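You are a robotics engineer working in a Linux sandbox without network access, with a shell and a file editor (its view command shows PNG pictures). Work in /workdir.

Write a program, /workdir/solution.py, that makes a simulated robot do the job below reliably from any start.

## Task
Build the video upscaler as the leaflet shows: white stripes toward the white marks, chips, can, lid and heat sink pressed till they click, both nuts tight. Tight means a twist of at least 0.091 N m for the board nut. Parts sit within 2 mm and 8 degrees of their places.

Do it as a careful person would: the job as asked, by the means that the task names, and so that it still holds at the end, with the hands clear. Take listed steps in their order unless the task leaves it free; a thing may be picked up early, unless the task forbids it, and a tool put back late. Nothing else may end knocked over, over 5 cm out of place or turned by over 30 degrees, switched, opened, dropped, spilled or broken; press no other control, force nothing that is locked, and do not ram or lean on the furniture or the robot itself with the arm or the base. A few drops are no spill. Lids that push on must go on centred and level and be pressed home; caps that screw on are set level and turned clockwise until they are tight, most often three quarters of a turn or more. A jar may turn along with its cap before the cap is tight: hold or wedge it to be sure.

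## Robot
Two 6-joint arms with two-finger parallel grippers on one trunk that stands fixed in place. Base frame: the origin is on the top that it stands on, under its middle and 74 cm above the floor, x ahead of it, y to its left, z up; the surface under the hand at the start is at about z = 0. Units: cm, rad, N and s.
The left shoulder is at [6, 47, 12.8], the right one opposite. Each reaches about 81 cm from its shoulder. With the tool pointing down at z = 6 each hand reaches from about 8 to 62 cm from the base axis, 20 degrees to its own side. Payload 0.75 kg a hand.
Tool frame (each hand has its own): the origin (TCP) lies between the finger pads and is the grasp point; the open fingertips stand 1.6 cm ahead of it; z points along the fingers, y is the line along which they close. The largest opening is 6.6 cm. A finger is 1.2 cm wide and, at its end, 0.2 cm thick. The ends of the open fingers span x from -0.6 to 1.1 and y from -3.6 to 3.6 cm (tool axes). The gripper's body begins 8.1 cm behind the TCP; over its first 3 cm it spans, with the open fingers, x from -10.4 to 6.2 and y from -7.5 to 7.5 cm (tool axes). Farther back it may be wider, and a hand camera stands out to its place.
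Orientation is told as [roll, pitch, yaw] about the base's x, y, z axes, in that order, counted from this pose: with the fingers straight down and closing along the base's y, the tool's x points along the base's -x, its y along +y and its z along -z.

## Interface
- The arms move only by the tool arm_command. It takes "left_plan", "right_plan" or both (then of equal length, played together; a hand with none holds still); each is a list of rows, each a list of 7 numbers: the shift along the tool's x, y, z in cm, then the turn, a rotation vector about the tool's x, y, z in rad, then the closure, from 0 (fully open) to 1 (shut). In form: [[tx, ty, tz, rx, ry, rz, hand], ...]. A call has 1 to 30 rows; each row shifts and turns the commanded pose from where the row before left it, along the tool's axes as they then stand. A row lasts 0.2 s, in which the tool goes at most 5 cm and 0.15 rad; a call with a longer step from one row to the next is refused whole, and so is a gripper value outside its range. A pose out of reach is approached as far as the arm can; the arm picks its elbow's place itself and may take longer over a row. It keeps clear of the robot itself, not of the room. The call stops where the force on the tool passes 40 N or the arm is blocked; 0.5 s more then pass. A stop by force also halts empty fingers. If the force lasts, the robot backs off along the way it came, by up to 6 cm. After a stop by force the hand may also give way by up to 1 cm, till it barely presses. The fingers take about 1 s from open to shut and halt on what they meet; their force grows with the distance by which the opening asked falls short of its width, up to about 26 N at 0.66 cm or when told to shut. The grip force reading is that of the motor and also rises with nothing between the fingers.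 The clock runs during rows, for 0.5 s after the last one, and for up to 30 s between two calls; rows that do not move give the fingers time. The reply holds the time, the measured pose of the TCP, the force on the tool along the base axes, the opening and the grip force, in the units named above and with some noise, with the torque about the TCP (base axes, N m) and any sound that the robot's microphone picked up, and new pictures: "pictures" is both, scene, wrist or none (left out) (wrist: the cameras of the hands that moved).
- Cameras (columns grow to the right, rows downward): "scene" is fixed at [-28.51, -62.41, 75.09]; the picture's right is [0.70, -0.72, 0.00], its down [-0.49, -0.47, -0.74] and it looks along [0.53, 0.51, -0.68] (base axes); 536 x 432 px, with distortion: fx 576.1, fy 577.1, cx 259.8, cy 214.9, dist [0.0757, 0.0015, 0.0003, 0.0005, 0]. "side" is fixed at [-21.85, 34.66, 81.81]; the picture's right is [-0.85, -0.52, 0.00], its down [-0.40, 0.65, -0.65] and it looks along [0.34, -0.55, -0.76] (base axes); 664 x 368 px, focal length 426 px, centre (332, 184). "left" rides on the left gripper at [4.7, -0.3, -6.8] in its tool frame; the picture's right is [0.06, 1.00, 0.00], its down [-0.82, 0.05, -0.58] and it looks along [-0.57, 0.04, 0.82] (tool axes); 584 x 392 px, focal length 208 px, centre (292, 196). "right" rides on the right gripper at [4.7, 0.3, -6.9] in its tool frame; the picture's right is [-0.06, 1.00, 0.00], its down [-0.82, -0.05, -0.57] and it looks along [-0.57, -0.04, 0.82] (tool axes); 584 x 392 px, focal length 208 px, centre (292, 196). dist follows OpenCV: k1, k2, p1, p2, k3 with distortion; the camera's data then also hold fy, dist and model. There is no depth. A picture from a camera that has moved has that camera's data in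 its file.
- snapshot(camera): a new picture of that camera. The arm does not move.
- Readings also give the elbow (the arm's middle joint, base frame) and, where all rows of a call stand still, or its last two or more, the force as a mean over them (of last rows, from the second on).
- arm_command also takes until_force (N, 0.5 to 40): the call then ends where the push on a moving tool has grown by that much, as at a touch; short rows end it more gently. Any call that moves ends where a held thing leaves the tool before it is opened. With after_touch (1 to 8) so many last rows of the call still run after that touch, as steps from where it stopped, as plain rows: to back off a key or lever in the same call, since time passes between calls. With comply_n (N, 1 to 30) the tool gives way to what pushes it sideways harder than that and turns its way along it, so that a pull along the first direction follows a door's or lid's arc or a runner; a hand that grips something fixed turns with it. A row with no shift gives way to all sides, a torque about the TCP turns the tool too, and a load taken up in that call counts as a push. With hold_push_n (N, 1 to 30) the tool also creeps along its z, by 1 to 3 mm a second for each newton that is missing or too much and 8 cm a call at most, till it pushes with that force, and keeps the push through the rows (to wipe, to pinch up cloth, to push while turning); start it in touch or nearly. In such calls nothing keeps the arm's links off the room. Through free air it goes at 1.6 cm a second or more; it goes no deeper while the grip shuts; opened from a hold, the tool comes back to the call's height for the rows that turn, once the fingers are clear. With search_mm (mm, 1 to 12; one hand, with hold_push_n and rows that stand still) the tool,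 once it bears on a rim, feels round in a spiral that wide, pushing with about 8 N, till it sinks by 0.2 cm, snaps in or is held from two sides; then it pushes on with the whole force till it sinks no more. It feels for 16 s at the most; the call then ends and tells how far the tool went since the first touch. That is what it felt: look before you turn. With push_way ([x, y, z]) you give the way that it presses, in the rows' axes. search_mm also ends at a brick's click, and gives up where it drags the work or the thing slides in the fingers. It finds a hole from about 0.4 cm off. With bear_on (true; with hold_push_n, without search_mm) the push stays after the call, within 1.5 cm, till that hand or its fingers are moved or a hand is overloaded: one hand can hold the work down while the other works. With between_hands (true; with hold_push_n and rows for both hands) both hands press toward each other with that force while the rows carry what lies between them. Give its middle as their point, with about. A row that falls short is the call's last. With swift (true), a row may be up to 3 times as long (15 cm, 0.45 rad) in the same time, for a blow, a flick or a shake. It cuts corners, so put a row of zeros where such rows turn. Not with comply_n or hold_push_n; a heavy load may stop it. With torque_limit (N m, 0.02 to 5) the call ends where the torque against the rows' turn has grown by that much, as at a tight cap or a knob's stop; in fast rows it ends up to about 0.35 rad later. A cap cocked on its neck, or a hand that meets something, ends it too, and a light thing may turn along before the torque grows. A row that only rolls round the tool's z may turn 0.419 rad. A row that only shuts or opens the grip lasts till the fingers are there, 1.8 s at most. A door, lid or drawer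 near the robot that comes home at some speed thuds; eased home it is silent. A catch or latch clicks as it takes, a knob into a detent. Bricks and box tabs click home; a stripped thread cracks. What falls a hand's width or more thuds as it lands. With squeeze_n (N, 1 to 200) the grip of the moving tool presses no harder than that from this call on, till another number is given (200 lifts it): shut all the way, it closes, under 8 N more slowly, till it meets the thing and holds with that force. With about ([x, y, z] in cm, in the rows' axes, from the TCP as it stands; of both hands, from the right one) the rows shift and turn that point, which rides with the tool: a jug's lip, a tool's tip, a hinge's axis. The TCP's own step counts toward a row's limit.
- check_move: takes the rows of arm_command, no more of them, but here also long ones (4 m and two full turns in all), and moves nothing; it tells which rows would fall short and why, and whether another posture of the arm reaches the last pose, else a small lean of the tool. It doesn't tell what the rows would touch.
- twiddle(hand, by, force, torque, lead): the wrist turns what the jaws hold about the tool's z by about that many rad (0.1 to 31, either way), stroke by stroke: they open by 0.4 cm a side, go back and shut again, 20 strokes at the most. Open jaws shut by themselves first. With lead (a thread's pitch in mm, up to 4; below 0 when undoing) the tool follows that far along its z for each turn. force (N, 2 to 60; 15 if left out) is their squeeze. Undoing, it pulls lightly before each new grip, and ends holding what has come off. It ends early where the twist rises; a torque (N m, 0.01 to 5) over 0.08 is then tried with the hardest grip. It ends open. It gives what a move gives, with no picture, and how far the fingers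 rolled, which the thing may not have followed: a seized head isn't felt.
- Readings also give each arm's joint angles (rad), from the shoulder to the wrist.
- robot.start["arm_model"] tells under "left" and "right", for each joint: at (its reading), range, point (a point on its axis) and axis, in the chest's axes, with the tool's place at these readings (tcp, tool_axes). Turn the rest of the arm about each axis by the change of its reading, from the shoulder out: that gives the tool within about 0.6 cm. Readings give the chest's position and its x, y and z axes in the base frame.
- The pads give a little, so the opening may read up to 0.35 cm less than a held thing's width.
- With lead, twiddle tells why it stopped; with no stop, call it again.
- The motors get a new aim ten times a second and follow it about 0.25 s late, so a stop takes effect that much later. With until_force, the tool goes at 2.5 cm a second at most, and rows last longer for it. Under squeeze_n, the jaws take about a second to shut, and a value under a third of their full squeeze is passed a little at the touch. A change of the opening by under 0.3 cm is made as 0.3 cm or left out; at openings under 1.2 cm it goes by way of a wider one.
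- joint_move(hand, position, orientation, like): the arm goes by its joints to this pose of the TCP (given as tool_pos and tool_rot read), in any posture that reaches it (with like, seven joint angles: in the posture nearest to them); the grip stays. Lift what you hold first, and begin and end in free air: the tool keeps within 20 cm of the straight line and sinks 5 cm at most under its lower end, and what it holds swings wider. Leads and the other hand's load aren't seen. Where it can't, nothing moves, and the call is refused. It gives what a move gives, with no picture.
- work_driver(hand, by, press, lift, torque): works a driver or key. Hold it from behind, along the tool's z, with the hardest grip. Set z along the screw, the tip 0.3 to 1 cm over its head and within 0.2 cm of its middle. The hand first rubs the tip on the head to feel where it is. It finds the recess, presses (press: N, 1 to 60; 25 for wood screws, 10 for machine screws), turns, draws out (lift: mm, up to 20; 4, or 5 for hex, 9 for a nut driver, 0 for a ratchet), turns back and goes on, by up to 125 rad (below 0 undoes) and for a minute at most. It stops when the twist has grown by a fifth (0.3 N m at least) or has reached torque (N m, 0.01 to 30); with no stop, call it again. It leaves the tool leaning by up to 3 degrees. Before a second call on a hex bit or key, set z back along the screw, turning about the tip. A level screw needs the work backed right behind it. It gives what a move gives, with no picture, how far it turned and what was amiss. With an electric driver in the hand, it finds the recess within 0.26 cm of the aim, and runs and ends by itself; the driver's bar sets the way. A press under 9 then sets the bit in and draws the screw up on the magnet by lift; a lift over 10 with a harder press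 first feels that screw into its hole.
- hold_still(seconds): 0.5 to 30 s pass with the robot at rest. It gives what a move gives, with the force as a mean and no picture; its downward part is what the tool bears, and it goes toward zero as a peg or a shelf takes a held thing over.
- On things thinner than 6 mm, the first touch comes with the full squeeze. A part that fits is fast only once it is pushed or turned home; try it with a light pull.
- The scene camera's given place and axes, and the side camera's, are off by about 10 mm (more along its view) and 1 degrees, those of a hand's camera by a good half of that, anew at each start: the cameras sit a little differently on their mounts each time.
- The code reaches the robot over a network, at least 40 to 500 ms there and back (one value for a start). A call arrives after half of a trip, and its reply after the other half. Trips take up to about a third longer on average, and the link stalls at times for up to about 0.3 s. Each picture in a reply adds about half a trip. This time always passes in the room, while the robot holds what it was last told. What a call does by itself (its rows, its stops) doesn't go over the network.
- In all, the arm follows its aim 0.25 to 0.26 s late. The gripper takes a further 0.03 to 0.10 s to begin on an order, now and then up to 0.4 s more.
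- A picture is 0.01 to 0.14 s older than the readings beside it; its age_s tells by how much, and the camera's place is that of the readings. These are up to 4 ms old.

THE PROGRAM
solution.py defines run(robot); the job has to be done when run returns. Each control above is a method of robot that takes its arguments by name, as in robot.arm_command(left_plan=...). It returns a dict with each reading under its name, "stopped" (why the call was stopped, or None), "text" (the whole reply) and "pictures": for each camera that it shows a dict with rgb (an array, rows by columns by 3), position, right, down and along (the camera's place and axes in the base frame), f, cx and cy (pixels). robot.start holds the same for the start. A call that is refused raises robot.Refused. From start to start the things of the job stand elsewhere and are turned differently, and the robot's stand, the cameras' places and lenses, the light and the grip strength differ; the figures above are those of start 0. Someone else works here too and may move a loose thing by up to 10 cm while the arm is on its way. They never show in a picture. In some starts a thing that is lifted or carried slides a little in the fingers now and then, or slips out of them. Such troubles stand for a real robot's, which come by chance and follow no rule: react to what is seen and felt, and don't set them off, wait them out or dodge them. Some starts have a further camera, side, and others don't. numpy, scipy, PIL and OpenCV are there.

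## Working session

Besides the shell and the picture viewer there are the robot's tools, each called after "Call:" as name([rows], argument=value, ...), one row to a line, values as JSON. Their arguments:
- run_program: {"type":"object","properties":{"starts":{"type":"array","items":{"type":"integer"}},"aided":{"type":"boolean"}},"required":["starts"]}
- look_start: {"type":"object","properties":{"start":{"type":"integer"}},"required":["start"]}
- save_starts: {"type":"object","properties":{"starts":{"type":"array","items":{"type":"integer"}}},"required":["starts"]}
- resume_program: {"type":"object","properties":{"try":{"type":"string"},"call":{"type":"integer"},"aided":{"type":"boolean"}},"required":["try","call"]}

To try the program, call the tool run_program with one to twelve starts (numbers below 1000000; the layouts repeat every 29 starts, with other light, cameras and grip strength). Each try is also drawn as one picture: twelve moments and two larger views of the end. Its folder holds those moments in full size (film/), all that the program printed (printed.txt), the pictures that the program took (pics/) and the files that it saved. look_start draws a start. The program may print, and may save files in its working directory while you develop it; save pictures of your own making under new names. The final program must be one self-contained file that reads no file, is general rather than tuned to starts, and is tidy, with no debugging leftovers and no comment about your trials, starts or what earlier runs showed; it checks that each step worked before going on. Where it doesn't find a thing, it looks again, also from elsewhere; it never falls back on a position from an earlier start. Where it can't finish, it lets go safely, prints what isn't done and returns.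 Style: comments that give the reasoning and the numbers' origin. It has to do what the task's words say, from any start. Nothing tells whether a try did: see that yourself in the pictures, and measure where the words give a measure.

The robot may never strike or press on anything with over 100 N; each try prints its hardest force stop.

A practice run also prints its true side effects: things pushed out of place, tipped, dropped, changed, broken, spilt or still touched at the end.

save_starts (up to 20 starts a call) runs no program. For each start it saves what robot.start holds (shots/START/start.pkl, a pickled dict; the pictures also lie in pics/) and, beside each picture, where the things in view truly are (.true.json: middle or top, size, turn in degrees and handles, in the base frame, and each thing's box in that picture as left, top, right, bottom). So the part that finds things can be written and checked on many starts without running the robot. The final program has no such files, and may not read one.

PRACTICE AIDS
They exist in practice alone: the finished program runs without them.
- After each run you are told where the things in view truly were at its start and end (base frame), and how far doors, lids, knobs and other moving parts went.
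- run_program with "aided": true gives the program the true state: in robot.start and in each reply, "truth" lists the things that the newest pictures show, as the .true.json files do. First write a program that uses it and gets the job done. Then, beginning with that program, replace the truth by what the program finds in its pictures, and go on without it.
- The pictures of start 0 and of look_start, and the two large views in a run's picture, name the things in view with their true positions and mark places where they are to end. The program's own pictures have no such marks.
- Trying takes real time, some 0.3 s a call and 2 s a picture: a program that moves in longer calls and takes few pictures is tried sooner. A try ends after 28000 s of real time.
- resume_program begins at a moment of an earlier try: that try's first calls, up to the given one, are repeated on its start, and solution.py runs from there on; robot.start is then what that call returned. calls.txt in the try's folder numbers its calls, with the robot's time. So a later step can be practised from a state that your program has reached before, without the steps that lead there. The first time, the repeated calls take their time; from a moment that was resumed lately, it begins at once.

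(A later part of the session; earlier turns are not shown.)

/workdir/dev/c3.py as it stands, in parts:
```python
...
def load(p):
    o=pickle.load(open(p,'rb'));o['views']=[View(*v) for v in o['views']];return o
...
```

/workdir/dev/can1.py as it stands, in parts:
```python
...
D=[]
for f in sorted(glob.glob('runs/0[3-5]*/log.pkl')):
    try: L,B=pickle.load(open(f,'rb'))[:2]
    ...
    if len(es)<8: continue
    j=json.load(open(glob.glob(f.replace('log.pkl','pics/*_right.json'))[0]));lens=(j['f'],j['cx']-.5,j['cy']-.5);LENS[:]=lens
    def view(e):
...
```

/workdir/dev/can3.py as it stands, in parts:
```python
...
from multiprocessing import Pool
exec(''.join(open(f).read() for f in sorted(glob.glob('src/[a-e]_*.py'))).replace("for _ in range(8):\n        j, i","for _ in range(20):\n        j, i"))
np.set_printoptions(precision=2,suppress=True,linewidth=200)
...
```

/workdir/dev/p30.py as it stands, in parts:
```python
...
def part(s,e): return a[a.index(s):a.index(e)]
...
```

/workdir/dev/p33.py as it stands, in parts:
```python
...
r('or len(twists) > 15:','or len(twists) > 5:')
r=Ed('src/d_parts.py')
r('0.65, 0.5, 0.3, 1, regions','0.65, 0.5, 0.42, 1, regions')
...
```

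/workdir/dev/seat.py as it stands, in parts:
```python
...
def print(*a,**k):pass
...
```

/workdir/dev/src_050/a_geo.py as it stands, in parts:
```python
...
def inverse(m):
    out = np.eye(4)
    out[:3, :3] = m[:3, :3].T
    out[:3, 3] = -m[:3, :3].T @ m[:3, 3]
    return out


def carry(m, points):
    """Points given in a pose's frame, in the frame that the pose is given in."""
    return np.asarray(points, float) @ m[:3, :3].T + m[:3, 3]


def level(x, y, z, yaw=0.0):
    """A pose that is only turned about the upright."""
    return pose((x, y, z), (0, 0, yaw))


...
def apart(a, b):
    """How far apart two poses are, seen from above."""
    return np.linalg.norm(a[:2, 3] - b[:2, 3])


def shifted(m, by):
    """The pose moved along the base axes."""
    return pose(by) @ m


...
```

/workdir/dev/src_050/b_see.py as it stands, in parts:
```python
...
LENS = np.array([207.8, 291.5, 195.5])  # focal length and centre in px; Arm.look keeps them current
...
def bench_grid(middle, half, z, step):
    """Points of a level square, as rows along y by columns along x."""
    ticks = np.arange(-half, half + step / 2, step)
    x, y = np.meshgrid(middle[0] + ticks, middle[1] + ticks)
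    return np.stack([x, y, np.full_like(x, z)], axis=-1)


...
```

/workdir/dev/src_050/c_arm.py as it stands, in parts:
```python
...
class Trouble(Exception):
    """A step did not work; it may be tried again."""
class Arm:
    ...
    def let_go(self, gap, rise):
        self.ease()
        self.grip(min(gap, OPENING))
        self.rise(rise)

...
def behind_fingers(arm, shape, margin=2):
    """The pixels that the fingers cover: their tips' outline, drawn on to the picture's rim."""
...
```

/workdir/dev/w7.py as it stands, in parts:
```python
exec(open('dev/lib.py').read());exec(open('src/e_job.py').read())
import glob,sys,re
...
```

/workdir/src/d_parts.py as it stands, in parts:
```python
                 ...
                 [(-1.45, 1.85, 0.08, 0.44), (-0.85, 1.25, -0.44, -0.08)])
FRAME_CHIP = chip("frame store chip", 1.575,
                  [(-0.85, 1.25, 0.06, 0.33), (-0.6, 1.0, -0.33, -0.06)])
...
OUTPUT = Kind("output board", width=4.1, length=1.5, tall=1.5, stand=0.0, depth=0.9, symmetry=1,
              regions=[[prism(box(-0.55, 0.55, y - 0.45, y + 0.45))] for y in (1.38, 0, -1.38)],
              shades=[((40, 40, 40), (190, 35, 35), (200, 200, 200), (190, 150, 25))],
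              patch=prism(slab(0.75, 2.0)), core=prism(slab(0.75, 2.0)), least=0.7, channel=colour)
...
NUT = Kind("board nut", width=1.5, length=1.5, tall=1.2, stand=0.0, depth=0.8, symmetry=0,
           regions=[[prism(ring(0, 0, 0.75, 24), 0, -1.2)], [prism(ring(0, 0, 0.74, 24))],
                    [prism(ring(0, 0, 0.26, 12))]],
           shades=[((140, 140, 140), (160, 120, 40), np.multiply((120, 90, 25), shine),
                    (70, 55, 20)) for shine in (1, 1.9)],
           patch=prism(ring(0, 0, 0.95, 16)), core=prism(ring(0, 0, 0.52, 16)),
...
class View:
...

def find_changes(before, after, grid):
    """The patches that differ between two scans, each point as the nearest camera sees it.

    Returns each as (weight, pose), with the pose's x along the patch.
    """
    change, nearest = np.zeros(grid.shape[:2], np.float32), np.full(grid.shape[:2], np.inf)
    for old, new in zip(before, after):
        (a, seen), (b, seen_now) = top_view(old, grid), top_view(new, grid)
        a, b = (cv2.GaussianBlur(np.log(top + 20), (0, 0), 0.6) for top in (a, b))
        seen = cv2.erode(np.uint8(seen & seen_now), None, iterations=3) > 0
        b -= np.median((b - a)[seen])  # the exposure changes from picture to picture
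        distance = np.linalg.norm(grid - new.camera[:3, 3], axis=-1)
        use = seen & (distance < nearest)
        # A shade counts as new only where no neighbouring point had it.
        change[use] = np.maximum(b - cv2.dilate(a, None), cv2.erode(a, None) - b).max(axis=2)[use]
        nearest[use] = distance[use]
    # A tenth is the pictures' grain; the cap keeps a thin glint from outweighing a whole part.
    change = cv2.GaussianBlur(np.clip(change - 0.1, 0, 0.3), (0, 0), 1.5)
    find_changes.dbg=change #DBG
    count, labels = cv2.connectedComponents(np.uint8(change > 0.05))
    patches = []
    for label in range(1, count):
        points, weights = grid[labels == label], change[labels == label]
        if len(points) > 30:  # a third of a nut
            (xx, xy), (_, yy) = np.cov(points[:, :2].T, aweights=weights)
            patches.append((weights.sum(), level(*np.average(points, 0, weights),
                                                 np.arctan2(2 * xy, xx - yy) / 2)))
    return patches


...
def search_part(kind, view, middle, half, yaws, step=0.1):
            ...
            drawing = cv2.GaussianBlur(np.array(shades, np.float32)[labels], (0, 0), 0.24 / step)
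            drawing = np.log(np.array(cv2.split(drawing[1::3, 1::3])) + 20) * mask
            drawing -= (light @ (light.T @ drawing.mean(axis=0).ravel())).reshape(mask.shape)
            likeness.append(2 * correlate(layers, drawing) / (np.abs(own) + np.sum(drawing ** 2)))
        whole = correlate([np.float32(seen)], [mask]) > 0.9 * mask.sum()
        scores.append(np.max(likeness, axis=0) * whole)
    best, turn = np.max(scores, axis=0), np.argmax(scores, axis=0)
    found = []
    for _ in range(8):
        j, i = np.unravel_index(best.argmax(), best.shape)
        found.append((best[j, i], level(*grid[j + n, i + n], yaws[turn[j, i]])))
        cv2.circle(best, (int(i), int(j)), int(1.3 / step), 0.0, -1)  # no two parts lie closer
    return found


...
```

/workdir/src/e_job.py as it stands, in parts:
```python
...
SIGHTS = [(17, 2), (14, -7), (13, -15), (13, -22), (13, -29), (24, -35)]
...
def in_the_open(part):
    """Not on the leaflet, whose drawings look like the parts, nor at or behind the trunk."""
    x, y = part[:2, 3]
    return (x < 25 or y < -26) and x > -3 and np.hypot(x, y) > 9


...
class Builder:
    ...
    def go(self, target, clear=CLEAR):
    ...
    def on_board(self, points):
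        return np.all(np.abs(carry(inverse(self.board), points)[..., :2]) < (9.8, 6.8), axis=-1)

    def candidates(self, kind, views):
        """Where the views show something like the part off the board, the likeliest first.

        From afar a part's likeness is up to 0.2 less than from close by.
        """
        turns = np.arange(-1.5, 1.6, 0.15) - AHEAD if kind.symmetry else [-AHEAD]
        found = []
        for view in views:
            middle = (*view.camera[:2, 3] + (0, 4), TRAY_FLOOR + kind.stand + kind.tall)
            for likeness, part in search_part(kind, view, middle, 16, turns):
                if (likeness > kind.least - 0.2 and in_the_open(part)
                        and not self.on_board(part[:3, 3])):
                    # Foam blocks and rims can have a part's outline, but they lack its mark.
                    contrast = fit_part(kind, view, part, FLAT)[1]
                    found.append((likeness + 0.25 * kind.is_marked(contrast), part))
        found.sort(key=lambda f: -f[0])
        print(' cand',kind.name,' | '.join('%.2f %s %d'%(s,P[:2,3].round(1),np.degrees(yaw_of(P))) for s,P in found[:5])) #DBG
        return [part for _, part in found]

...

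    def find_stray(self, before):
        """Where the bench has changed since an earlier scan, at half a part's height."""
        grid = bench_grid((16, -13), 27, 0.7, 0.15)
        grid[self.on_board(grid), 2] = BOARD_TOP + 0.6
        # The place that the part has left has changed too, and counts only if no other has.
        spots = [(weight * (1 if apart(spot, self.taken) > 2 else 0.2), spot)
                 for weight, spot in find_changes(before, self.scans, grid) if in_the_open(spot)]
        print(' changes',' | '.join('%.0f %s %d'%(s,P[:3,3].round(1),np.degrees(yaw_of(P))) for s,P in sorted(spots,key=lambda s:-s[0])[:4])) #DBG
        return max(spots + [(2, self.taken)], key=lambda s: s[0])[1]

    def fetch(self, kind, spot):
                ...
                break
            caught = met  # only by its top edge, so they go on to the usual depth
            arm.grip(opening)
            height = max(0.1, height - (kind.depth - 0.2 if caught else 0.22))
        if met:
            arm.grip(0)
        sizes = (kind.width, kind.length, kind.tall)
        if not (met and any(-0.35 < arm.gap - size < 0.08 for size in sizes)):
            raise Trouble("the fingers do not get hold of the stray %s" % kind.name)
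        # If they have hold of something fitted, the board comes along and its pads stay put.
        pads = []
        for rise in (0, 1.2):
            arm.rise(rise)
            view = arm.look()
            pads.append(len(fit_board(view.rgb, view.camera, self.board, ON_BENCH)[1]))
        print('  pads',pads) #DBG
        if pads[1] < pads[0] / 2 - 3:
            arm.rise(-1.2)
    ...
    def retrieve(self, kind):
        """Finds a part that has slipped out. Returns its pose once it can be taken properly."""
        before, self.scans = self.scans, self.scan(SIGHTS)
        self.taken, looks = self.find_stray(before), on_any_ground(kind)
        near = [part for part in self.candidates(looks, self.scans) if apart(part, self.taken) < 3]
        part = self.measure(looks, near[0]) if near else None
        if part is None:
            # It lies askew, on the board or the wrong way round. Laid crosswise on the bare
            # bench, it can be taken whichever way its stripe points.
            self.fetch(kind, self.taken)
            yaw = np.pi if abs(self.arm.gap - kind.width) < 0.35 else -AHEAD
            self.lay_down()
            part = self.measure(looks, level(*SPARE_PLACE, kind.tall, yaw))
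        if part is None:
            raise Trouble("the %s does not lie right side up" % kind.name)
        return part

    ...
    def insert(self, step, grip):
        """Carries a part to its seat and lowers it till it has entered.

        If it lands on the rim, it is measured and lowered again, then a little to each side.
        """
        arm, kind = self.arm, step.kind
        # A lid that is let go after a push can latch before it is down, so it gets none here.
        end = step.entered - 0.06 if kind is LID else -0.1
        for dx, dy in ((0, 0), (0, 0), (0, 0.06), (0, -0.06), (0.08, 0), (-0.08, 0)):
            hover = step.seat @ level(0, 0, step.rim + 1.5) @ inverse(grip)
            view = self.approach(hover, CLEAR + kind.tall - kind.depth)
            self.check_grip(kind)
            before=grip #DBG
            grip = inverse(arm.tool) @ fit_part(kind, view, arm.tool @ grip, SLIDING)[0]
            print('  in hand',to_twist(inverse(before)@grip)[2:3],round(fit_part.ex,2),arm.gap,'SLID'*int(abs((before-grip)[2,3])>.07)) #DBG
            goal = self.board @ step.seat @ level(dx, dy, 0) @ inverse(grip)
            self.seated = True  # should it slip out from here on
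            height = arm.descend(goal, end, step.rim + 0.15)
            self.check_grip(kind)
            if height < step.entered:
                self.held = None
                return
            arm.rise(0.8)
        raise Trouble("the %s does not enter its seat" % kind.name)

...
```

View /workdir/dev/o.png

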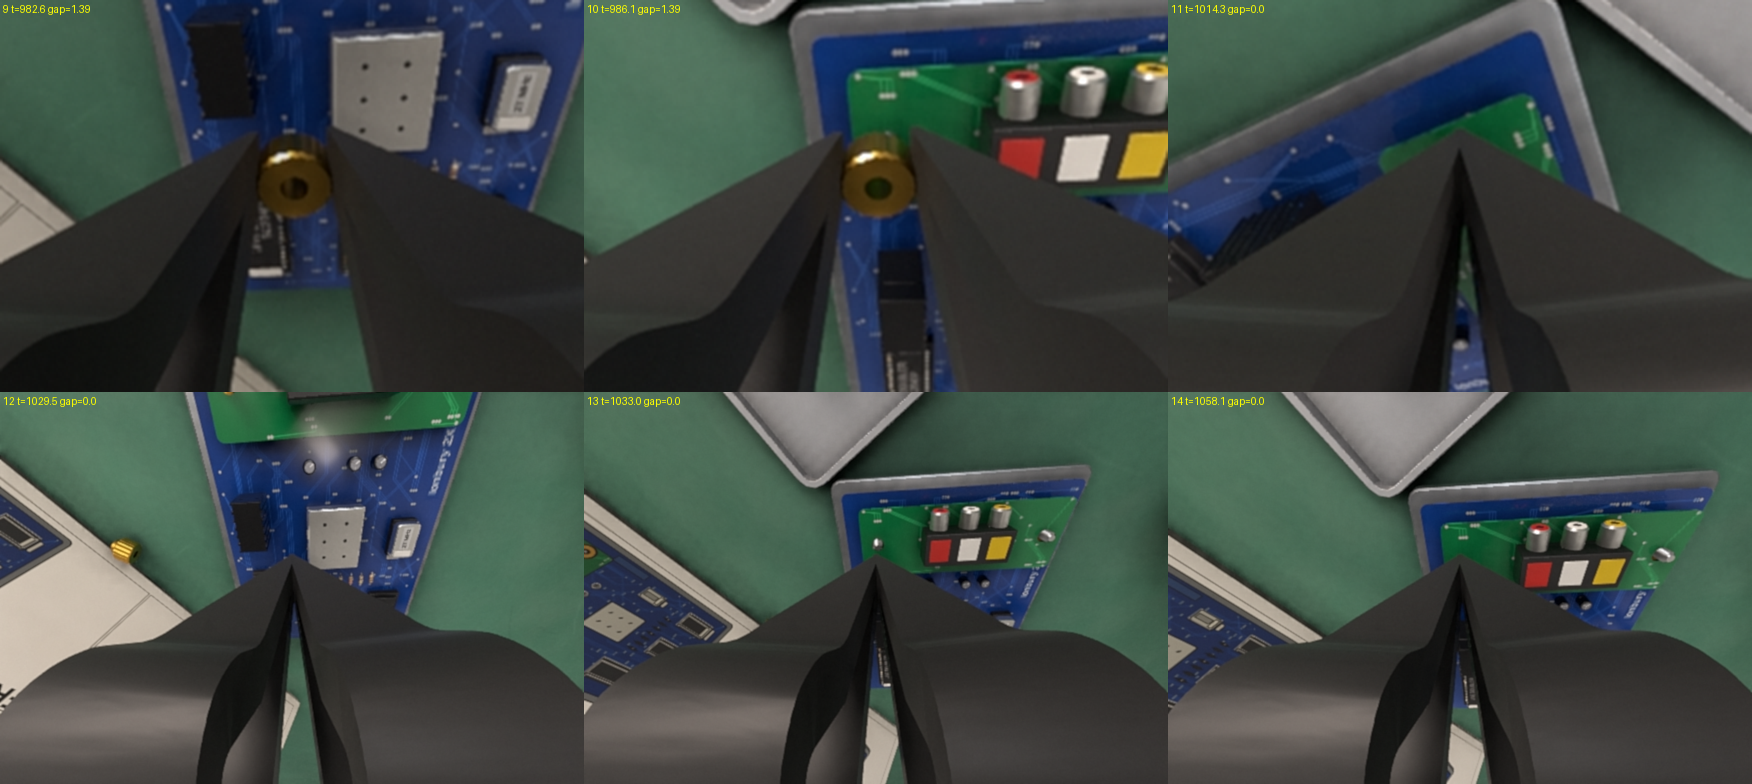

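```bash
cd /workdir; cat > dev/land.py <<'E'
import glob,re,numpy as np,collections
rows=[]
for f in sorted(glob.glob('runs/0[3-5]*/dbg.txt')):
    L=open(f).read().split('\n');kind=None
    for i,l in enumerate(L):
        if l.startswith('=='):kind=l.split()[1]
        if kind=='board' and l.startswith('  in hand'):
            d=[(k,x) for k,x in enumerate(L[i+1:i+4]) if x.startswith('  down')]
            if not d: continue
            st=np.array([[float(v) for v in m] for m in re.findall(r'\((-?\d+) (-?\d+) (-?\d+)\|(-?\d+)\)',d[0][1])])
            nxt=[x for x in L[i+2+d[0][0]:] if x.startswith(('Trouble','  nut h','  in hand'))][:1]
            first=[s for s in st if s[2]<75]
            rows.append((np.hypot(*st[-1][:2]),np.hypot(*first[0][:2]) if first else -1,' '.join('(%d %d %d|%d)'%tuple(s) for s in st[-6:]),nxt,f[5:17]))
rows.sort(key=lambda r:-r[0]);print(len(rows),np.percentile([r[0] for r in rows],[50,75,90,95,100]))
for r in rows[:26]:print('%.0f %.0f'%r[:2],*r[2:])
print([ (round(r[0]),r[3],r[4]) for r in rows if r[3] and not r[3][0].startswith('  nut h')])
E
python3 dev/land.py | cut -c1-900
```

```text
158 [ 4.47213595  6.40312424  9.59544043 12.09541784 24.0208243 ]
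24 9 (-4 8 71|1) (-3 9 70|1) (-4 24 64|2) (-1 22 56|9) (-1 23 56|12) (-1 24 56|12) ['Trouble: the board nut is not in the fingers'] 055_start285
17 6 (5 4 70|1) (2 8 69|1) (2 14 66|2) (7 15 53|5) (7 15 52|9) (7 15 52|11) ['  nut height 0.03 0.129'] 034_start143
15 14 (-3 23 77|1) (-3 14 62|2) (7 11 49|6) (7 13 49|12) (7 13 49|11) (7 13 47|14) ['  nut height -0.02 0.145'] 041_start222
14 10 (8 1 76|0) (7 -7 67|0) (9 -11 54|4) (8 -11 54|3) (8 -11 54|5) (8 -11 54|7) ['  nut height 0.0 0.148'] 035_start151
13 9 (-4 8 66|0) (-6 13 56|1) (-7 11 45|5) (-7 11 45|10) (-7 11 45|11) (-7 11 44|11) ['Trouble: the board nut is not in the fingers'] 032_start117
13 24 (1 -24 80|0) (1 -24 58|2) (8 -11 47|0) (8 -10 47|3) (8 -10 47|7) (8 -10 46|9) ['  nut height -0.01 0.131'] 033_start139
12 8 (3 -7 70|2) (0 -3 56|1) (-4 -1 45|2) (-4 5 29|2) (-4 7 28|12) (-3 12 27|15) ['  in hand [ 0.058 -0.006  0.   ] 0.88 1.37'] 033_start141
12 2 (0 2 72|1) (-3 -12 49|3) (-2 -12 49|5) (-2 -13 48|6) (-2 -13 48|9) (-2 -12 48|11) ['  nut height -0.0 0.134'] 043_start249
12 7 (-5 -1 80|1) (-5 5 74|1) (-2 13 72|4) (-5 11 51|6) (-5 11 51|12) (-5 11 50|13) ['  nut height 0.02 0.131'] 035_start149
11 12 (2 -2 81|1) (3 -12 58|4) (2 -11 58|6) (2 -11 58|8) (2 -11 58|10) (2 -11 58|13) ['  nut height -0.01 0.13'] 035_start146
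11 8 (-8 -1 84|2) (3 -7 70|1) (0 -10 63|2) (0 -11 53|8) (0 -11 52|10) (-1 -11 52|13) ['  nut height -0.0 0.142'] 033_start145
11 10 (2 -10 62|0) (5 -12 47|2) (5 -12 47|8) (5 -12 47|7) (5 -12 46|9) (4 -10 43|14) ['  nut height 0.03 0.122'] 041_start220
10 9 (3 -9 71|2) (-3 -10 58|6) (-3 -10 58|7) (-3 -10 57|8) (-3 -10 57|10) (-3 -10 57|13) ['  nut height -0.01 0.125'] 033_start130
10 2 (1 -2 71|2) (-1 -6 62|2) (2 -10 52|12) (2 -10 52|11) (2 -10 52|13) (2 -10 52|14) ['  nut height 0.02 0.127'] 035_start147
10 10 (-7 0 77|2) (-10 -1 66|8) (-9 -1 66|10) (-10 -1 65|12) (-10 -1 65|13) (-10 -1 65|15) ['Trouble: the board nut is not in the fingers'] 032_start121
10 12 (4 -11 71|0) (2 -9 66|2) (3 -9 55|5) (3 -9 55|6) (3 -9 55|9) (4 -9 55|11) ['  nut height -0.01 0.142'] 039_start146
9 6 (-1 6 61|1) (-3 7 58|2) (-3 10 46|6) (-2 10 46|11) (-2 10 46|13) (-3 9 45|15) ['  nut height -0.02 0.137'] 041_start207
9 9 (9 2 71|1) (10 2 63|2) (2 -1 45|1) (-4 3 31|1) (-6 -8 23|11) (-6 -7 23|15) ['  in hand [ 0.005 -0.004  0.   ] 0.9 1.39'] 033_start130
9 5 (4 3 74|1) (3 8 57|2) (5 7 44|7) (5 7 44|12) (5 7 43|12) (6 7 43|14) ['  nut height -0.02 0.096'] 041_start217
9 12 (-7 -16 90|1) (-4 -11 65|2) (0 -10 57|4) (1 -10 57|7) (1 -10 57|7) (1 -9 56|11) ['  nut height -0.05 0.151'] 032_start136
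9 10 (0 -8 77|1) (1 -10 47|2) (1 -10 46|6) (1 -10 46|8) (1 -9 46|10) (1 -9 46|13) ['  nut height -0.04 0.108'] 041_start206
9 10 (0 10 69|1) (0 15 66|2) (0 9 48|4) (0 9 48|7) (0 9 48|11) (0 9 48|14) ['  nut height 0.02 0.14'] 041_start207
9 1 (0 1 72|2) (0 -6 54|2) (-1 -5 45|2) (7 2 24|2) (8 1 19|6) (8 4 19|16) ['  in hand [ 0.009 -0.004  0.   ] 0.85 1.38'] 032_start132
9 6 (5 -4 69|0) (1 5 61|1) (0 3 56|1) (4 6 47|7) (5 7 47|11) (5 7 47|11) ['  nut height -0.0 0.135'] 033_start137
9 7 (5 9 78|3) (7 -1 57|2) (7 -1 56|1) (3 -8 52|6) (3 -8 52|9) (3 -8 51|11) ['  nut height -0.02 0.135'] 055_start287
8 8 (3 7 89|2) (2 5 79|1) (4 10 77|2) (4 7 67|2) (6 6 56|8) (6 6 56|12) ['  nut height 0.01 0.112'] 055_start286
[(24, ['Trouble: the board nut is not in the fingers'], '055_start285'), (13, ['Trouble: the board nut is not in the fingers'], '032_start117'), (12, ['  in hand [ 0.058 -0.006  0.   ] 0.88 1.37'], '033_start141'), (10, ['Trouble: the board nut is not in the fingers'], '032_start121'), (9, ['  in hand [ 0.005 -0.004  0.   ] 0.9 1.39'], '033_start130'), (9, ['  in hand [ 0.009 -0.004  0.   ] 0.85 1.38'], '032_start132'), (7, ['  in hand [0.007 0.002 0.   ] 0.91 1.37'], '035_start160'), (6, ['  in hand [0.001 0.005 0.   ] 0.94 1.39'], '035_start147'), (6, ['  in hand [ 0.008 -0.007  0.   ] 0.89 1.38'], '032_start117'), (6, ['  in hand [ 0.086 -0.017  0.   ] 0.91 1.38'], '033_start134'), (5, ['  in hand [-0.    -0.005  0.   ] 0.9 1.38'], '033_start134'), (5, ['Trouble: hook'], '030_start105'), (4, ['  in hand [ 0.003 -0.003  0.   ] 0.9 1.38'], '032_start128'), (4, ['  in hand [-0.001 -0.017
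```

```bash
cd /workdir; python3 - <<'E'
def edit(p,pairs):
    s=open(p).read()
    for a,b in pairs:
        assert s.count(a)==1,a
        s=s.replace(a,b)
    open(p,'w').write(s)
edit('src/d_parts.py',[
('''    for _ in range(8):
        j, i =''','''    for _ in range(24):  # seen aslant and in shade, a part may rank behind a score of rim pieces
        j, i ='''),
('''def find_changes(before, after, grid):
    """The patches that differ between two scans, each point as the nearest camera sees it.

    Returns each as (weight, pose), with the pose's x along the patch.
''','''def find_changes(before, after, grid, longest):
    """The patches that differ between two scans, each point as the nearest camera sees it.

    Returns those up to `longest` cm as (weight, pose), with the pose's x along the patch.
'''),
('''        if len(points) > 30:  # a third of a nut
''','''        if len(points) > 30 and np.ptp(points, axis=0).max() < longest:  # 30 are a third of a nut
'''),
])
edit('src/e_job.py',[
('''                if (likeness > kind.least - 0.2 and in_the_open(part)
                        and not self.on_board(part[:3, 3])):
''','''                # The gripper's long side trails 7 cm behind the fingers and must clear the trunk.
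                free = in_the_open(part) and apart(part, level(0, -7, 0)) > 7.5
                if likeness > kind.least - 0.2 and free and not self.on_board(part[:3, 3]):
'''),
('''    def find_stray(self, before):
''','''    def find_stray(self, kind, before):
'''),
('''        # The place that the part has left has changed too, and counts only if no other has.
        spots = [(weight * (1 if apart(spot, self.taken) > 2 else 0.2), spot)
                 for weight, spot in find_changes(before, self.scans, grid) if in_the_open(spot)]
''','''        # A patch much longer than the part and its shadow is the rim of something that has shifted.
        longest = 4 + (11 if kind is OUTPUT else kind.length)
        changes = find_changes(before, self.scans, grid, longest)
        # The place that the part has left has changed too, and counts only if no other has.
        spots = [(weight * (1 if apart(spot, self.taken) > 2 else 0.2), spot)
                 for weight, spot in changes if in_the_open(spot)]
'''),
('self.find_stray(before)','self.find_stray(kind, before)'),
('''            raise Trouble("the fingers do not get hold of the stray %s" % kind.name)
''','''            arm.let_go(opening, 3)  # they may be pinching a rim
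            raise Trouble("the fingers do not get hold of the stray %s" % kind.name)
'''),
('''            if height < step.entered:
                self.held = None
''','''            # A nut that has caught its stud by the edge stands no higher, but falls when let go.
            centred = kind is not NUT or apart(arm.tool @ grip, self.board @ step.seat) < 0.12
            if not centred: print('  OFF',apart(arm.tool @ grip, self.board @ step.seat)) #DBG
            if height < step.entered and centred:
                self.held = None
'''),
])
E
cat dev/res228.py | head -30; ls runs | grep -E "^04[3-7]"; grep -h " changes" runs/04[1-7]*/dbg.txt runs/039*/dbg.txt | cut -c1-150
```

```text
# ---- dev: takes up 042_start228 after the output board has slipped out
def run(robot):
    import json,pickle
    from PIL import Image
    np.set_printoptions(precision=3,suppress=True,linewidth=200)
    b=Builder(robot);arm=b.arm;arm.closure=1.0
    try:
        arm.grip(OPENING);arm.rise(3);arm.reset_aim();b.go(hand_at(18,-20,14,AHEAD));b.persist(b.survey,3)
        arm.closure=0.;arm.look();pic=arm.reply['pictures']['right']
        def cam(p):
            m=np.eye(4);m[:3,:3]=Rotation.from_matrix(np.transpose([p['right'],p['down'],p['along']])).as_matrix();m[:3,3]=p['position'];return m
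        rep=inverse(arm.chain.forward(arm.q))@cam(pic)
        b.scans=[]
        for n in (580,582,584,587,589,591):
            f='/workdir/runs/042_start228/pics/%d_right.'%n
            q=arm.chain.solve(cam(json.load(open(f+'json')))@inverse(rep),arm.q)
            rgb=np.array(Image.open(f+'png').convert('RGB'))
            b.scans.append(View(rgb,arm.chain.forward(q+arm.offsets)@arm.mount,behind_fingers(arm,rgb.shape)))
        b.done=STEPS[:6];b.taken=level(11,-31.5,1.9,np.radians(-98));TAG[0]='output board'
        print('==',TAG[0])
        b.persist(lambda:b.fit(STEPS[6]),TRIES)
        b.go(hand_at(17, -3, 14, AHEAD));arm.grip(OPENING);arm.look()
    except Exception:
        import traceback;print(traceback.format_exc())
    pickle.dump((LOG,b.board,None,arm.offsets,arm.mount),open('log.pkl','wb'))
    print('END',arm.reply['time_s'])
TRIES=4
043_start228
043_start249
044_start228
045_start228
046_start228
047_start252
047_start253
047_start254
047_start255
047_start256
047_start257
 changes 113 [ 10.4 -29.9   0.7] -8
 changes 536 [ 13.9 -16.7   0.7] -6 | 79 [ 10.7 -31.5   0.7] -7
 changes 705 [ 15.8 -27.    0.7] -21 | 91 [ 13.9 -16.7   0.7] -7
 changes 531 [ 14.  -16.7   0.7] -6 | 80 [ 10.7 -31.5   0.7] -7
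 changes 2 [  4.8 -18.7   0.7] 64
 changes 183 [15.2 -4.2  2. ] 83 | 5 [  5.2 -24.8   0.7] 60
 changes 262 [ 16.9 -12.6   0.7] 0 | 86 [  8.3 -31.2   0.7] 0 | 6 [ 17.6 -10.5   2. ] 14 | 4 [ 19.5 -10.1   2. ] 19
 changes 123 [ 11.7 -36.5   0.7] 0 | 111 [ 16.4 -13.4   0.7] 2 | 26 [ 17.3 -32.6   0.7] 65 | 25 [ 17.4 -27.5   0.7] 74
 changes 86 [12.9 -1.7  2. ] 0 | 9 [ 11.4 -18.9   0.7] 81
 changes 32 [19.5  6.4  2. ] 69 | 8 [ 13.  -18.5   0.7] -87
 changes 123 [ 15.  -18.9   0.7] -89 | 15 [ 10.7 -23.9   0.7] 81
 changes 1271 [  2.8 -26.2   0.7] -64 | 863 [ 18.7 -25.1   0.7] 87 | 34 [ 15.4 -18.8   0.7] -20 | 31 [  6.5 -17.9   0.7] -87
 changes 23 [ 16.6 -18.6   0.7] -80
 changes 5596 [ 18.6 -25.3   0.7] -11
 changes 19 [ 21.9 -34.7   0.7] -83
 changes 142 [ 12.2 -33.6   0.7] -58 | 80 [ 30.6 -37.    0.7] 81 | 17 [ 25.  -38.4   0.7] 36 | 12 [ 21.7 -33.9   0.7] 78
```

```bash
cd /workdir; cat > dev/ext.py <<'E'
import sys,glob,pickle,builtins,json,re
src=''.join(open(f).read() for f in sorted(glob.glob('src/[a-e]_*.py')))
exec(src.replace("patches.append((weights.sum(), level","patches.append((weights.sum(), np.ptp(points, axis=0).max(), level"))
class A:pass
t=json.load(open('shots/276/pics/000_scene.true.json'));t=t if isinstance(t,list) else t.get('things',t)
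print([(u['name'],u.get('size')) for u in t])
for f in sorted(glob.glob('runs/0[3-5]*/log.pkl')):
    if ' changes' not in open(f.replace('log.pkl','dbg.txt')).read():continue
    L,B=pickle.load(open(f,'rb'))[:2]
    j=json.load(open(glob.glob(f.replace('log.pkl','pics/*_right.json'))[0]));LENS[:]=j['f'],j['cx']-.5,j['cy']-.5
    if 'mount' not in L[0]:continue
    def view(e):
        arm=A();arm.gap=e['gap'];arm.mount=e['mount'];return View(e['rgb'],e['cam'],behind_fingers(arm,e['rgb'].shape))
    sc=[i for i in range(len(L)-5) if all(np.hypot(*(L[i+k]['tool'][:2,3]-SIGHTS[k]))<1.5 for k in range(6))]
    for a,b in zip(sc,sc[1:]):
        if L[a]['tag']!=L[b]['tag'] or L[a]['tag'] in('frame store chip','board nut') and L[b]['t']-L[a]['t']>400:continue
        grid=bench_grid((16,-13),27,.7,.15);grid[np.all(np.abs(carry(inverse(B),grid)[...,:2])<(9.8,6.8),axis=-1),2]=2
        P=sorted(find_changes([view(e) for e in L[a:a+6]],[view(e) for e in L[b:b+6]],grid,99),key=lambda p:-p[0])[:4]
        if P:print(f[5:17],L[a]['tag'][:6],' | '.join('%.0f len %.1f (%.0f %.0f)'%(w,l,*p[:2,3]) for w,l,p in P))
E
python3 dev/ext.py
```

```text
[('upscaler board', [19.6, 13.6, 3.3]), ('output board', [3.8, 10.6, 1.5]), ('long scaler chip', [5.2, 1.6, 0.7]), ('frame store chip', [3.2, 1.6, 0.7]), ('frame store chip', [3.2, 1.6, 0.7]), ('clock can', [2.0, 1.3, 0.9]), ('shield lid', [3.6, 3.0, 0.8]), ('heat sink', [2.4, 1.3, 2.2]), ('board nut', [1.5, 1.5, 1.2]), ('board nut', [1.5, 1.5, 1.2]), ('chip tray', [22.2, 21.2, 1.3])]
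030_start100 long s 82 len 4.8 (22 -22) | 23 len 4.8 (20 6) | 15 len 3.7 (-6 3) | 10 len 2.2 (-9 6)
030_start100 long s 158 len 5.8 (30 -34) | 6 len 2.2 (-9 6) | 4 len 2.4 (-3 13) | 3 len 1.5 (42 11)
030_start100 long s 1532 len 36.1 (37 -15) | 1033 len 16.3 (38 5) | 161 len 6.1 (39 -34) | 96 len 5.2 (30 -34)
030_start100 frame  41 len 2.8 (13 -19) | 25 len 3.3 (16 6)
030_start100 frame  88 len 3.9 (30 -34)
030_start100 frame  47 len 3.3 (30 -34) | 23 len 3.1 (-6 3) | 19 len 2.7 (16 6) | 8 len 3.3 (-5 1)
030_start100 frame  42 len 2.8 (18 -20) | 27 len 4.3 (-6 3) | 21 len 3.3 (12 6) | 3 len 1.3 (-5 5)
030_start100 frame  92 len 3.9 (30 -34) | 6 len 3.0 (-9 12) | 5 len 2.1 (11 5)
030_start100 frame  91 len 4.0 (32 -27) | 49 len 3.1 (30 -34)
030_start100 clock  53 len 3.3 (32 -27) | 6 len 2.1 (10 -17) | 3 len 1.8 (11 6)
030_start100 clock  56 len 3.3 (28 -38) | 25 len 3.0 (32 -27)
030_start100 shield 53 len 4.3 (16 0) | 8 len 3.6 (-6 2) | 6 len 3.6 (10 -23) | 5 len 1.9 (-9 5)
030_start100 shield 928 len 16.9 (18 5) | 458 len 13.6 (13 -5) | 194 len 9.1 (22 -7) | 191 len 5.1 (32 -27)
030_start100 heat s 162 len 6.1 (32 -27) | 81 len 3.7 (14 -25) | 9 len 3.3 (-6 3) | 5 len 2.1 (34 13)
030_start100 output 621 len 11.7 (15 -6) | 419 len 10.9 (11 -31) | 3 len 1.6 (-8 3) | 3 len 1.2 (42 11)
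030_start100 output 544 len 11.4 (15 -6) | 531 len 11.5 (32 -27) | 3 len 1.0 (42 11) | 3 len 1.6 (-7 2)
030_start100 board  56 len 3.3 (20 -7) | 36 len 4.2 (15 -7) | 35 len 3.3 (20 -33) | 3 len 1.0 (17 -6)
030_start100 board  3961 len 27.6 (28 -19) | 2289 len 22.8 (17 0) | 29 len 2.8 (36 -22) | 22 len 9.1 (13 -10)
030_start100 board  2 len 1.5 (-9 5)
030_start100 board  19 len 3.1 (-10 13)
030_start103 long s 183 len 6.0 (30 -33) | 82 len 5.4 (19 -21) | 5 len 3.9 (33 12) | 4 len 3.4 (-5 1)
030_start103 frame  83 len 4.2 (16 -18) | 41 len 3.1 (14 -20) | 9 len 4.3 (-8 11) | 4 len 1.8 (40 12)
030_start103 frame  205 len 21.6 (2 -24) | 109 len 22.8 (23 -24) | 69 len 6.4 (18 -20) | 62 len 4.9 (10 -32)
030_start103 frame  9 len 6.1 (6 -14) | 4 len 3.1 (8 -36) | 3 len 2.2 (6 -27) | 3 len 2.4 (7 -30)
030_start103 frame  78 len 3.7 (8 -8) | 45 len 2.8 (10 -20) | 8 len 2.8 (-10 6)
030_start103 frame  91 len 3.6 (30 -34) | 57 len 3.6 (8 -8) | 8 len 2.1 (-11 10)
030_start103 frame  18 len 4.8 (40 11) | 13 len 7.3 (32 11) | 5 len 2.1 (-11 10)
030_start105 long s 84 len 5.1 (20 -19) | 37 len 5.4 (36 11) | 23 len 3.4 (22 5) | 9 len 1.6 (22 7)
030_start105 long s 154 len 5.8 (30 -34) | 32 len 5.2 (35 11) | 5 len 1.5 (22 7) | 5 len 1.5 (22 4)
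030_start105 frame  84 len 4.8 (17 -4) | 43 len 3.1 (15 -18) | 3 len 1.3 (43 3) | 2 len 1.3 (21 5)
030_start105 frame  94 len 4.5 (16 -4)
030_start105 frame  80 len 3.6 (31 -34) | 47 len 3.7 (15 -4) | 2 len 1.0 (40 14)
030_start105 frame  60 len 3.3 (31 -34) | 55 len 6.0 (-7 2) | 44 len 4.2 (-10 5) | 17 len 3.3 (18 6)
030_start105 frame  52 len 4.3 (-10 5) | 47 len 4.9 (-7 3) | 44 len 3.0 (10 -18) | 39 len 4.8 (14 8)
030_start105 frame  3 len 2.4 (36 13)
030_start105 clock  37 len 2.5 (13 1) | 10 len 1.9 (7 -17)
030_start105 clock  53 len 3.1 (31 -34) | 29 len 2.4 (13 1) | 10 len 4.3 (11 8) | 8 len 2.5 (13 7)
030_start105 shield 52 len 3.6 (17 0) | 16 len 5.7 (35 11) | 6 len 3.0 (9 -24) | 4 len 2.4 (-5 12)
030_start105 shield 260 len 12.4 (19 5) | 185 len 5.8 (31 -34) | 111 len 9.1 (18 -9) | 27 len 5.1 (9 -7)
030_start105 heat s 146 len 6.4 (31 -33) | 77 len 4.0 (13 -23) | 4 len 1.3 (43 3)
030_start105 output 533 len 10.8 (11 -29) | 6 len 1.3 (33 13) | 6 len 4.0 (-8 12)
030_start105 output 312 len 12.0 (12 -28) | 11 len 4.5 (36 12) | 5 len 0.9 (43 -8)
030_start105 board  38 len 3.0 (22 -25) | 36 len 2.2 (21 -7)
030_start105 board  223 len 13.8 (18 -8) | 111 len 7.9 (17 1) | 108 len 12.4 (11 -2) | 88 len 9.1 (20 8)
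030_start105 board  35 len 2.4 (21 -8) | 35 len 2.8 (32 -34) | 9 len 4.9 (-9 4)
030_start105 board  54 len 3.4 (32 -35) | 36 len 3.6 (22 -30)
030_start118 long s 149 len 5.8 (31 -34) | 84 len 4.6 (21 -20) | 18 len 3.6 (-6 2) | 7 len 1.3 (-9 5)
030_start118 frame  42 len 3.4 (11 -19) | 22 len 2.8 (18 6) | 13 len 3.0 (-6 3) | 4 len 1.0 (-9 5)
030_start118 frame  89 len 3.9 (31 -34) | 5 len 1.5 (18 7)
030_start118 frame  46 len 3.3 (31 -33) | 24 len 2.8 (18 6) | 15 len 3.1 (-6 3) | 11 len 3.1 (43 6)
030_start118 frame  73 len 4.0 (14 -0) | 44 len 2.8 (16 -19) | 30 len 5.8 (-10 11) | 20 len 3.4 (42 6)
030_start118 frame  116 len 6.4 (13 -2)
030_start118 clock  56 len 3.1 (31 -34) | 27 len 6.7 (41 -18) | 14 len 2.2 (7 -18)
030_start118 shield 67 len 4.3 (20 -0) | 38 len 7.2 (41 10) | 29 len 2.8 (7 -26) | 6 len 2.8 (10 -25)
030_start118 shield 191 len 5.1 (31 -34) | 69 len 4.0 (20 0) | 19 len 5.5 (40 9) | 11 len 6.0 (-9 3)
030_start118 heat s 146 len 6.1 (31 -33) | 78 len 4.2 (14 -25) | 38 len 7.2 (40 10) | 17 len 3.4 (-6 3)
030_start118 output 451 len 11.2 (22 -11) | 431 len 10.6 (12 -31)
030_start118 output 489 len 10.8 (31 -34) | 340 len 10.8 (22 -11)
030_start118 output 509 len 11.2 (32 -35)
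030_start118 board  54 len 3.4 (31 -32) | 44 len 3.6 (21 -27)
030_start118 board  232 len 14.5 (37 -10) | 98 len 9.1 (41 3) | 87 len 20.5 (31 -17) | 61 len 3.7 (27 -5)
030_start118 board  44 len 3.0 (19 -8) | 39 len 3.7 (21 -32)
030_start118 board  51 len 3.4 (31 -32) | 35 len 2.7 (19 -8)
030_start118 board  14 len 4.5 (42 -17) | 6 len 3.4 (-6 2) | 4 len 1.5 (-9 5)
030_start118 board  53 len 8.7 (-9 3) | 27 len 5.2 (42 -17) | 7 len 3.4 (42 -6) | 5 len 1.3 (31 -32)
032_start121 frame  15 len 3.7 (-8 4) | 14 len 4.6 (-6 2) | 3 len 1.5 (18 11) | 2 len 1.5 (18 10)
032_start121 frame  41 len 3.0 (14 -19) | 30 len 3.4 (-10 12) | 21 len 2.8 (18 8) | 17 len 3.6 (39 12)
032_start121 clock  40 len 2.7 (14 2) | 25 len 4.3 (-8 4) | 23 len 4.8 (-6 2) | 20 len 3.1 (-10 12)
032_start121 board  44 len 2.8 (22 -6) | 42 len 3.4 (19 -26) | 25 len 3.4 (-10 12)
032_start129 frame  43 len 3.0 (18 -20) | 21 len 2.8 (16 6) | 4 len 2.7 (-5 0)
032_start129 frame  70 len 4.0 (14 -1) | 41 len 2.8 (13 -19) | 32 len 5.2 (-5 2) | 29 len 5.8 (-7 4)
032_start129 frame  119 len 8.8 (17 8) | 85 len 3.9 (24 -31) | 54 len 3.7 (14 -1)
032_start129 frame  149 len 8.5 (17 9) | 71 len 3.4 (24 -31)
032_start129 frame  478 len 16.3 (26 -22) | 413 len 16.0 (11 -14) | 362 len 10.8 (10 -30) | 188 len 12.0 (6 -33)
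032_start129 frame  75 len 13.3 (19 -37) | 73 len 5.2 (12 -30) | 69 len 12.4 (25 -16) | 32 len 4.3 (16 -31)
032_start129 frame  11 len 4.6 (-5 2) | 8 len 4.9 (-7 4)
032_start130 frame  39 len 2.8 (12 -19) | 22 len 2.8 (19 7)
032_start130 frame  85 len 4.2 (14 -5) | 40 len 2.8 (16 -20) | 5 len 2.7 (-9 12)
032_start130 frame  1740 len 21.9 (19 1) | 4 len 0.9 (20 -2)
032_start130 frame  17 len 2.2 (38 13)
032_start130 frame  11 len 3.3 (38 13)
032_start130 frame  5 len 2.1 (33 10) | 3 len 2.7 (43 -7)
032_start130 frame  8 len 3.0 (43 -7) | 6 len 2.8 (-6 12)
033_start130 frame  39 len 2.7 (12 -19) | 21 len 3.1 (19 7) | 7 len 3.3 (31 13) | 3 len 1.2 (29 9)
033_start130 heat s 85 len 4.0 (14 -21) | 61 len 3.3 (13 -25) | 12 len 3.6 (-6 12)
033_start130 board  16 len 5.7 (34 11)
033_start130 board  34 len 2.5 (22 -6) | 32 len 2.4 (19 -33)
038_start156 frame  40 len 3.0 (10 -18) | 21 len 2.8 (15 7)
038_start156 frame  44 len 2.8 (6 -19) | 24 len 3.3 (11 6) | 3 len 1.5 (11 4) | 3 len 1.5 (30 8)
038_start156 frame  2230 len 23.1 (19 -1) | 48 len 3.7 (21 -7) | 8 len 1.5 (21 -3) | 6 len 5.4 (11 -7)
038_start156 frame  12 len 4.2 (41 12)
038_start156 frame  4 len 2.2 (30 8) | 2 len 1.9 (32 12)
038_start160 frame  40 len 3.4 (12 -16) | 21 len 3.0 (17 7)
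038_start160 frame  74 len 3.7 (18 -4) | 40 len 2.5 (8 -16) | 17 len 4.8 (-7 3) | 14 len 4.9 (-10 4)
038_start160 frame  185 len 12.7 (17 9) | 129 len 7.6 (16 2) | 125 len 12.4 (16 -9) | 72 len 3.6 (31 -38)
038_start160 frame  463 len 14.7 (17 -9) | 290 len 9.1 (15 2) | 262 len 12.1 (17 8) | 63 len 4.3 (21 2)
038_start160 frame  321 len 13.5 (17 -9) | 178 len 12.4 (17 8) | 167 len 7.8 (16 2) | 26 len 3.3 (21 2)
041_start217 frame  41 len 3.0 (16 -20) | 21 len 3.1 (20 7) | 11 len 4.2 (-10 6) | 5 len 1.5 (33 12)
041_start217 output 567 len 11.2 (10 -30) | 5 len 1.3 (40 -10) | 3 len 1.2 (42 -10)
044_start228 output 705 len 12.0 (16 -27) | 455 len 11.1 (14 -17) | 18 len 4.8 (-9 4) | 13 len 4.6 (-7 2)
047_start252 frame  21 len 5.2 (38 12) | 6 len 1.9 (-7 4)
047_start252 frame  48 len 3.7 (9 -19) | 17 len 2.7 (17 5) | 12 len 4.8 (42 -14) | 9 len 2.2 (-8 4)
047_start252 frame  14 len 2.5 (-7 4)
047_start252 clock  52 len 3.1 (7 1) | 12 len 2.1 (5 -19) | 11 len 2.4 (-7 4)
047_start252 shield 183 len 5.4 (15 -4) | 27 len 3.9 (5 -25)
047_start252 output 428 len 10.6 (8 -31) | 262 len 12.6 (17 -13) | 6 len 2.1 (18 -10) | 4 len 1.3 (20 -10)
047_start252 output 556 len 23.8 (16 -13) | 123 len 20.1 (12 -36) | 26 len 2.5 (17 -33) | 25 len 2.5 (17 -27)
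047_start252 board  40 len 3.0 (23 -8) | 38 len 3.0 (17 -27)
047_start253 frame  11 len 4.0 (-7 3) | 10 len 3.1 (-9 4)
047_start253 frame  42 len 2.8 (16 -20) | 24 len 6.9 (41 11) | 17 len 2.8 (17 6) | 9 len 5.1 (-7 2)
047_start253 frame  86 len 3.7 (13 -2) | 43 len 3.0 (11 -19) | 39 len 4.9 (41 12) | 18 len 4.5 (-7 2)
047_start253 clock  22 len 4.5 (-7 2) | 11 len 2.2 (-10 5) | 6 len 1.8 (42 13) | 4 len 1.5 (-5 13)
047_start253 output 8 len 3.7 (-9 4) | 5 len 2.4 (-7 3)
047_start253 board  52 len 2.8 (21 -7) | 50 len 3.4 (19 -32) | 30 len 4.8 (41 12) | 20 len 4.9 (-7 2)
047_start253 board  23 len 5.7 (37 11) | 12 len 4.5 (-7 2) | 9 len 3.7 (-9 4) | 3 len 1.2 (30 14)
047_start256 frame  45 len 3.0 (8 -19) | 28 len 3.0 (23 5)
047_start256 frame  42 len 2.8 (13 -19) | 32 len 3.3 (20 6) | 11 len 3.3 (-8 3) | 3 len 1.0 (-10 5)
047_start256 clock  19 len 3.0 (-8 3) | 6 len 3.7 (-5 1) | 4 len 1.5 (42 2)
047_start256 heat s 123 len 4.5 (15 -19) | 76 len 3.7 (11 -24) | 10 len 3.3 (-8 3) | 3 len 1.0 (-11 5)
047_start256 heat s 1271 len 23.8 (3 -26) | 862 len 23.2 (19 -25) | 171 len 5.7 (15 -19) | 31 len 3.3 (6 -18)
047_start256 board  46 len 2.7 (20 -9) | 33 len 2.8 (15 -31)
047_start257 frame  113 len 5.5 (17 -19) | 30 len 4.9 (-10 10) | 12 len 2.7 (42 8)
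047_start257 frame  5596 len 33.9 (19 -25) | 2 len 1.8 (-10 6)
047_start257 frame  561 len 26.1 (28 -25) | 232 len 11.4 (14 -30) | 155 len 14.2 (13 -36) | 44 len 3.9 (23 -22)
047_start257 frame  32 len 9.6 (32 -33) | 29 len 8.2 (19 -16) | 24 len 4.8 (-10 11) | 12 len 3.6 (28 -30)
047_start257 clock  13 len 4.2 (-4 12) | 6 len 2.4 (-7 3) | 3 len 1.5 (32 7)
047_start257 clock  4 len 1.9 (33 9)
047_start257 clock  39 len 6.7 (-7 11) | 33 len 7.0 (39 11) | 4 len 1.5 (42 -5) | 4 len 1.0 (-9 8)
047_start257 clock  33 len 7.3 (33 9) | 25 len 7.5 (39 11) | 14 len 3.3 (-4 11) | 5 len 1.5 (-11 12)
047_start257 clock  9 len 3.9 (33 8)
047_start257 clock  16 len 4.3 (-10 9)
047_start257 clock  23 len 5.7 (31 12) | 4 len 2.2 (-7 11) | 3 len 1.3 (16 2)
047_start257 board  94 len 6.3 (22 -35)
047_start257 board  194 len 17.1 (31 -24) | 142 len 18.9 (12 -34) | 80 len 4.9 (31 -37) | 59 len 4.8 (22 -34)
047_start257 board  7 len 2.8 (-4 11)
047_start257 board  9 len 2.1 (-7 13) | 3 len 1.9 (-5 11)
047_start257 board  25 len 4.5 (-10 10)
055_start285 frame  42 len 3.1 (13 -19) | 25 len 3.0 (23 5) | 11 len 1.6 (41 12)
055_start285 board  57 len 3.4 (31 -7) | 35 len 2.5 (18 -26) | 15 len 2.8 (41 12)
055_start285 board  328 len 23.2 (2 -25) | 119 len 20.8 (21 -27) | 19 len 2.5 (18 -31) | 9 len 4.2 (17 -19)
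055_start285 board  280 len 21.6 (1 -24) | 127 len 22.5 (22 -25) | 27 len 2.8 (18 -31) | 27 len 4.5 (17 -19)
055_start285 board  3071 len 27.7 (7 -9) | 2615 len 25.0 (13 -29) | 62 len 7.5 (18 -18) | 41 len 3.4 (9 -18)
055_start285 board  9 len 3.1 (34 13) | 4 len 1.0 (41 12)
```

```bash
cd /workdir; sed -i 's/longest = 4 + (11 if/longest = 5 + (11 if/' src/e_job.py; sh mk.sh dev/quiet.py; sed -i 's/self.board @ step.seat) < 0.12/self.board @ step.seat) < 0.05/' solution.py; grep -n "step.seat) < 0.05" solution.py; python3 -c "import ast;ast.parse(open('solution.py').read())"
```

```text
1455:            centred = kind is not NUT or apart(arm.tool @ grip, self.board @ step.seat) < 0.05
```

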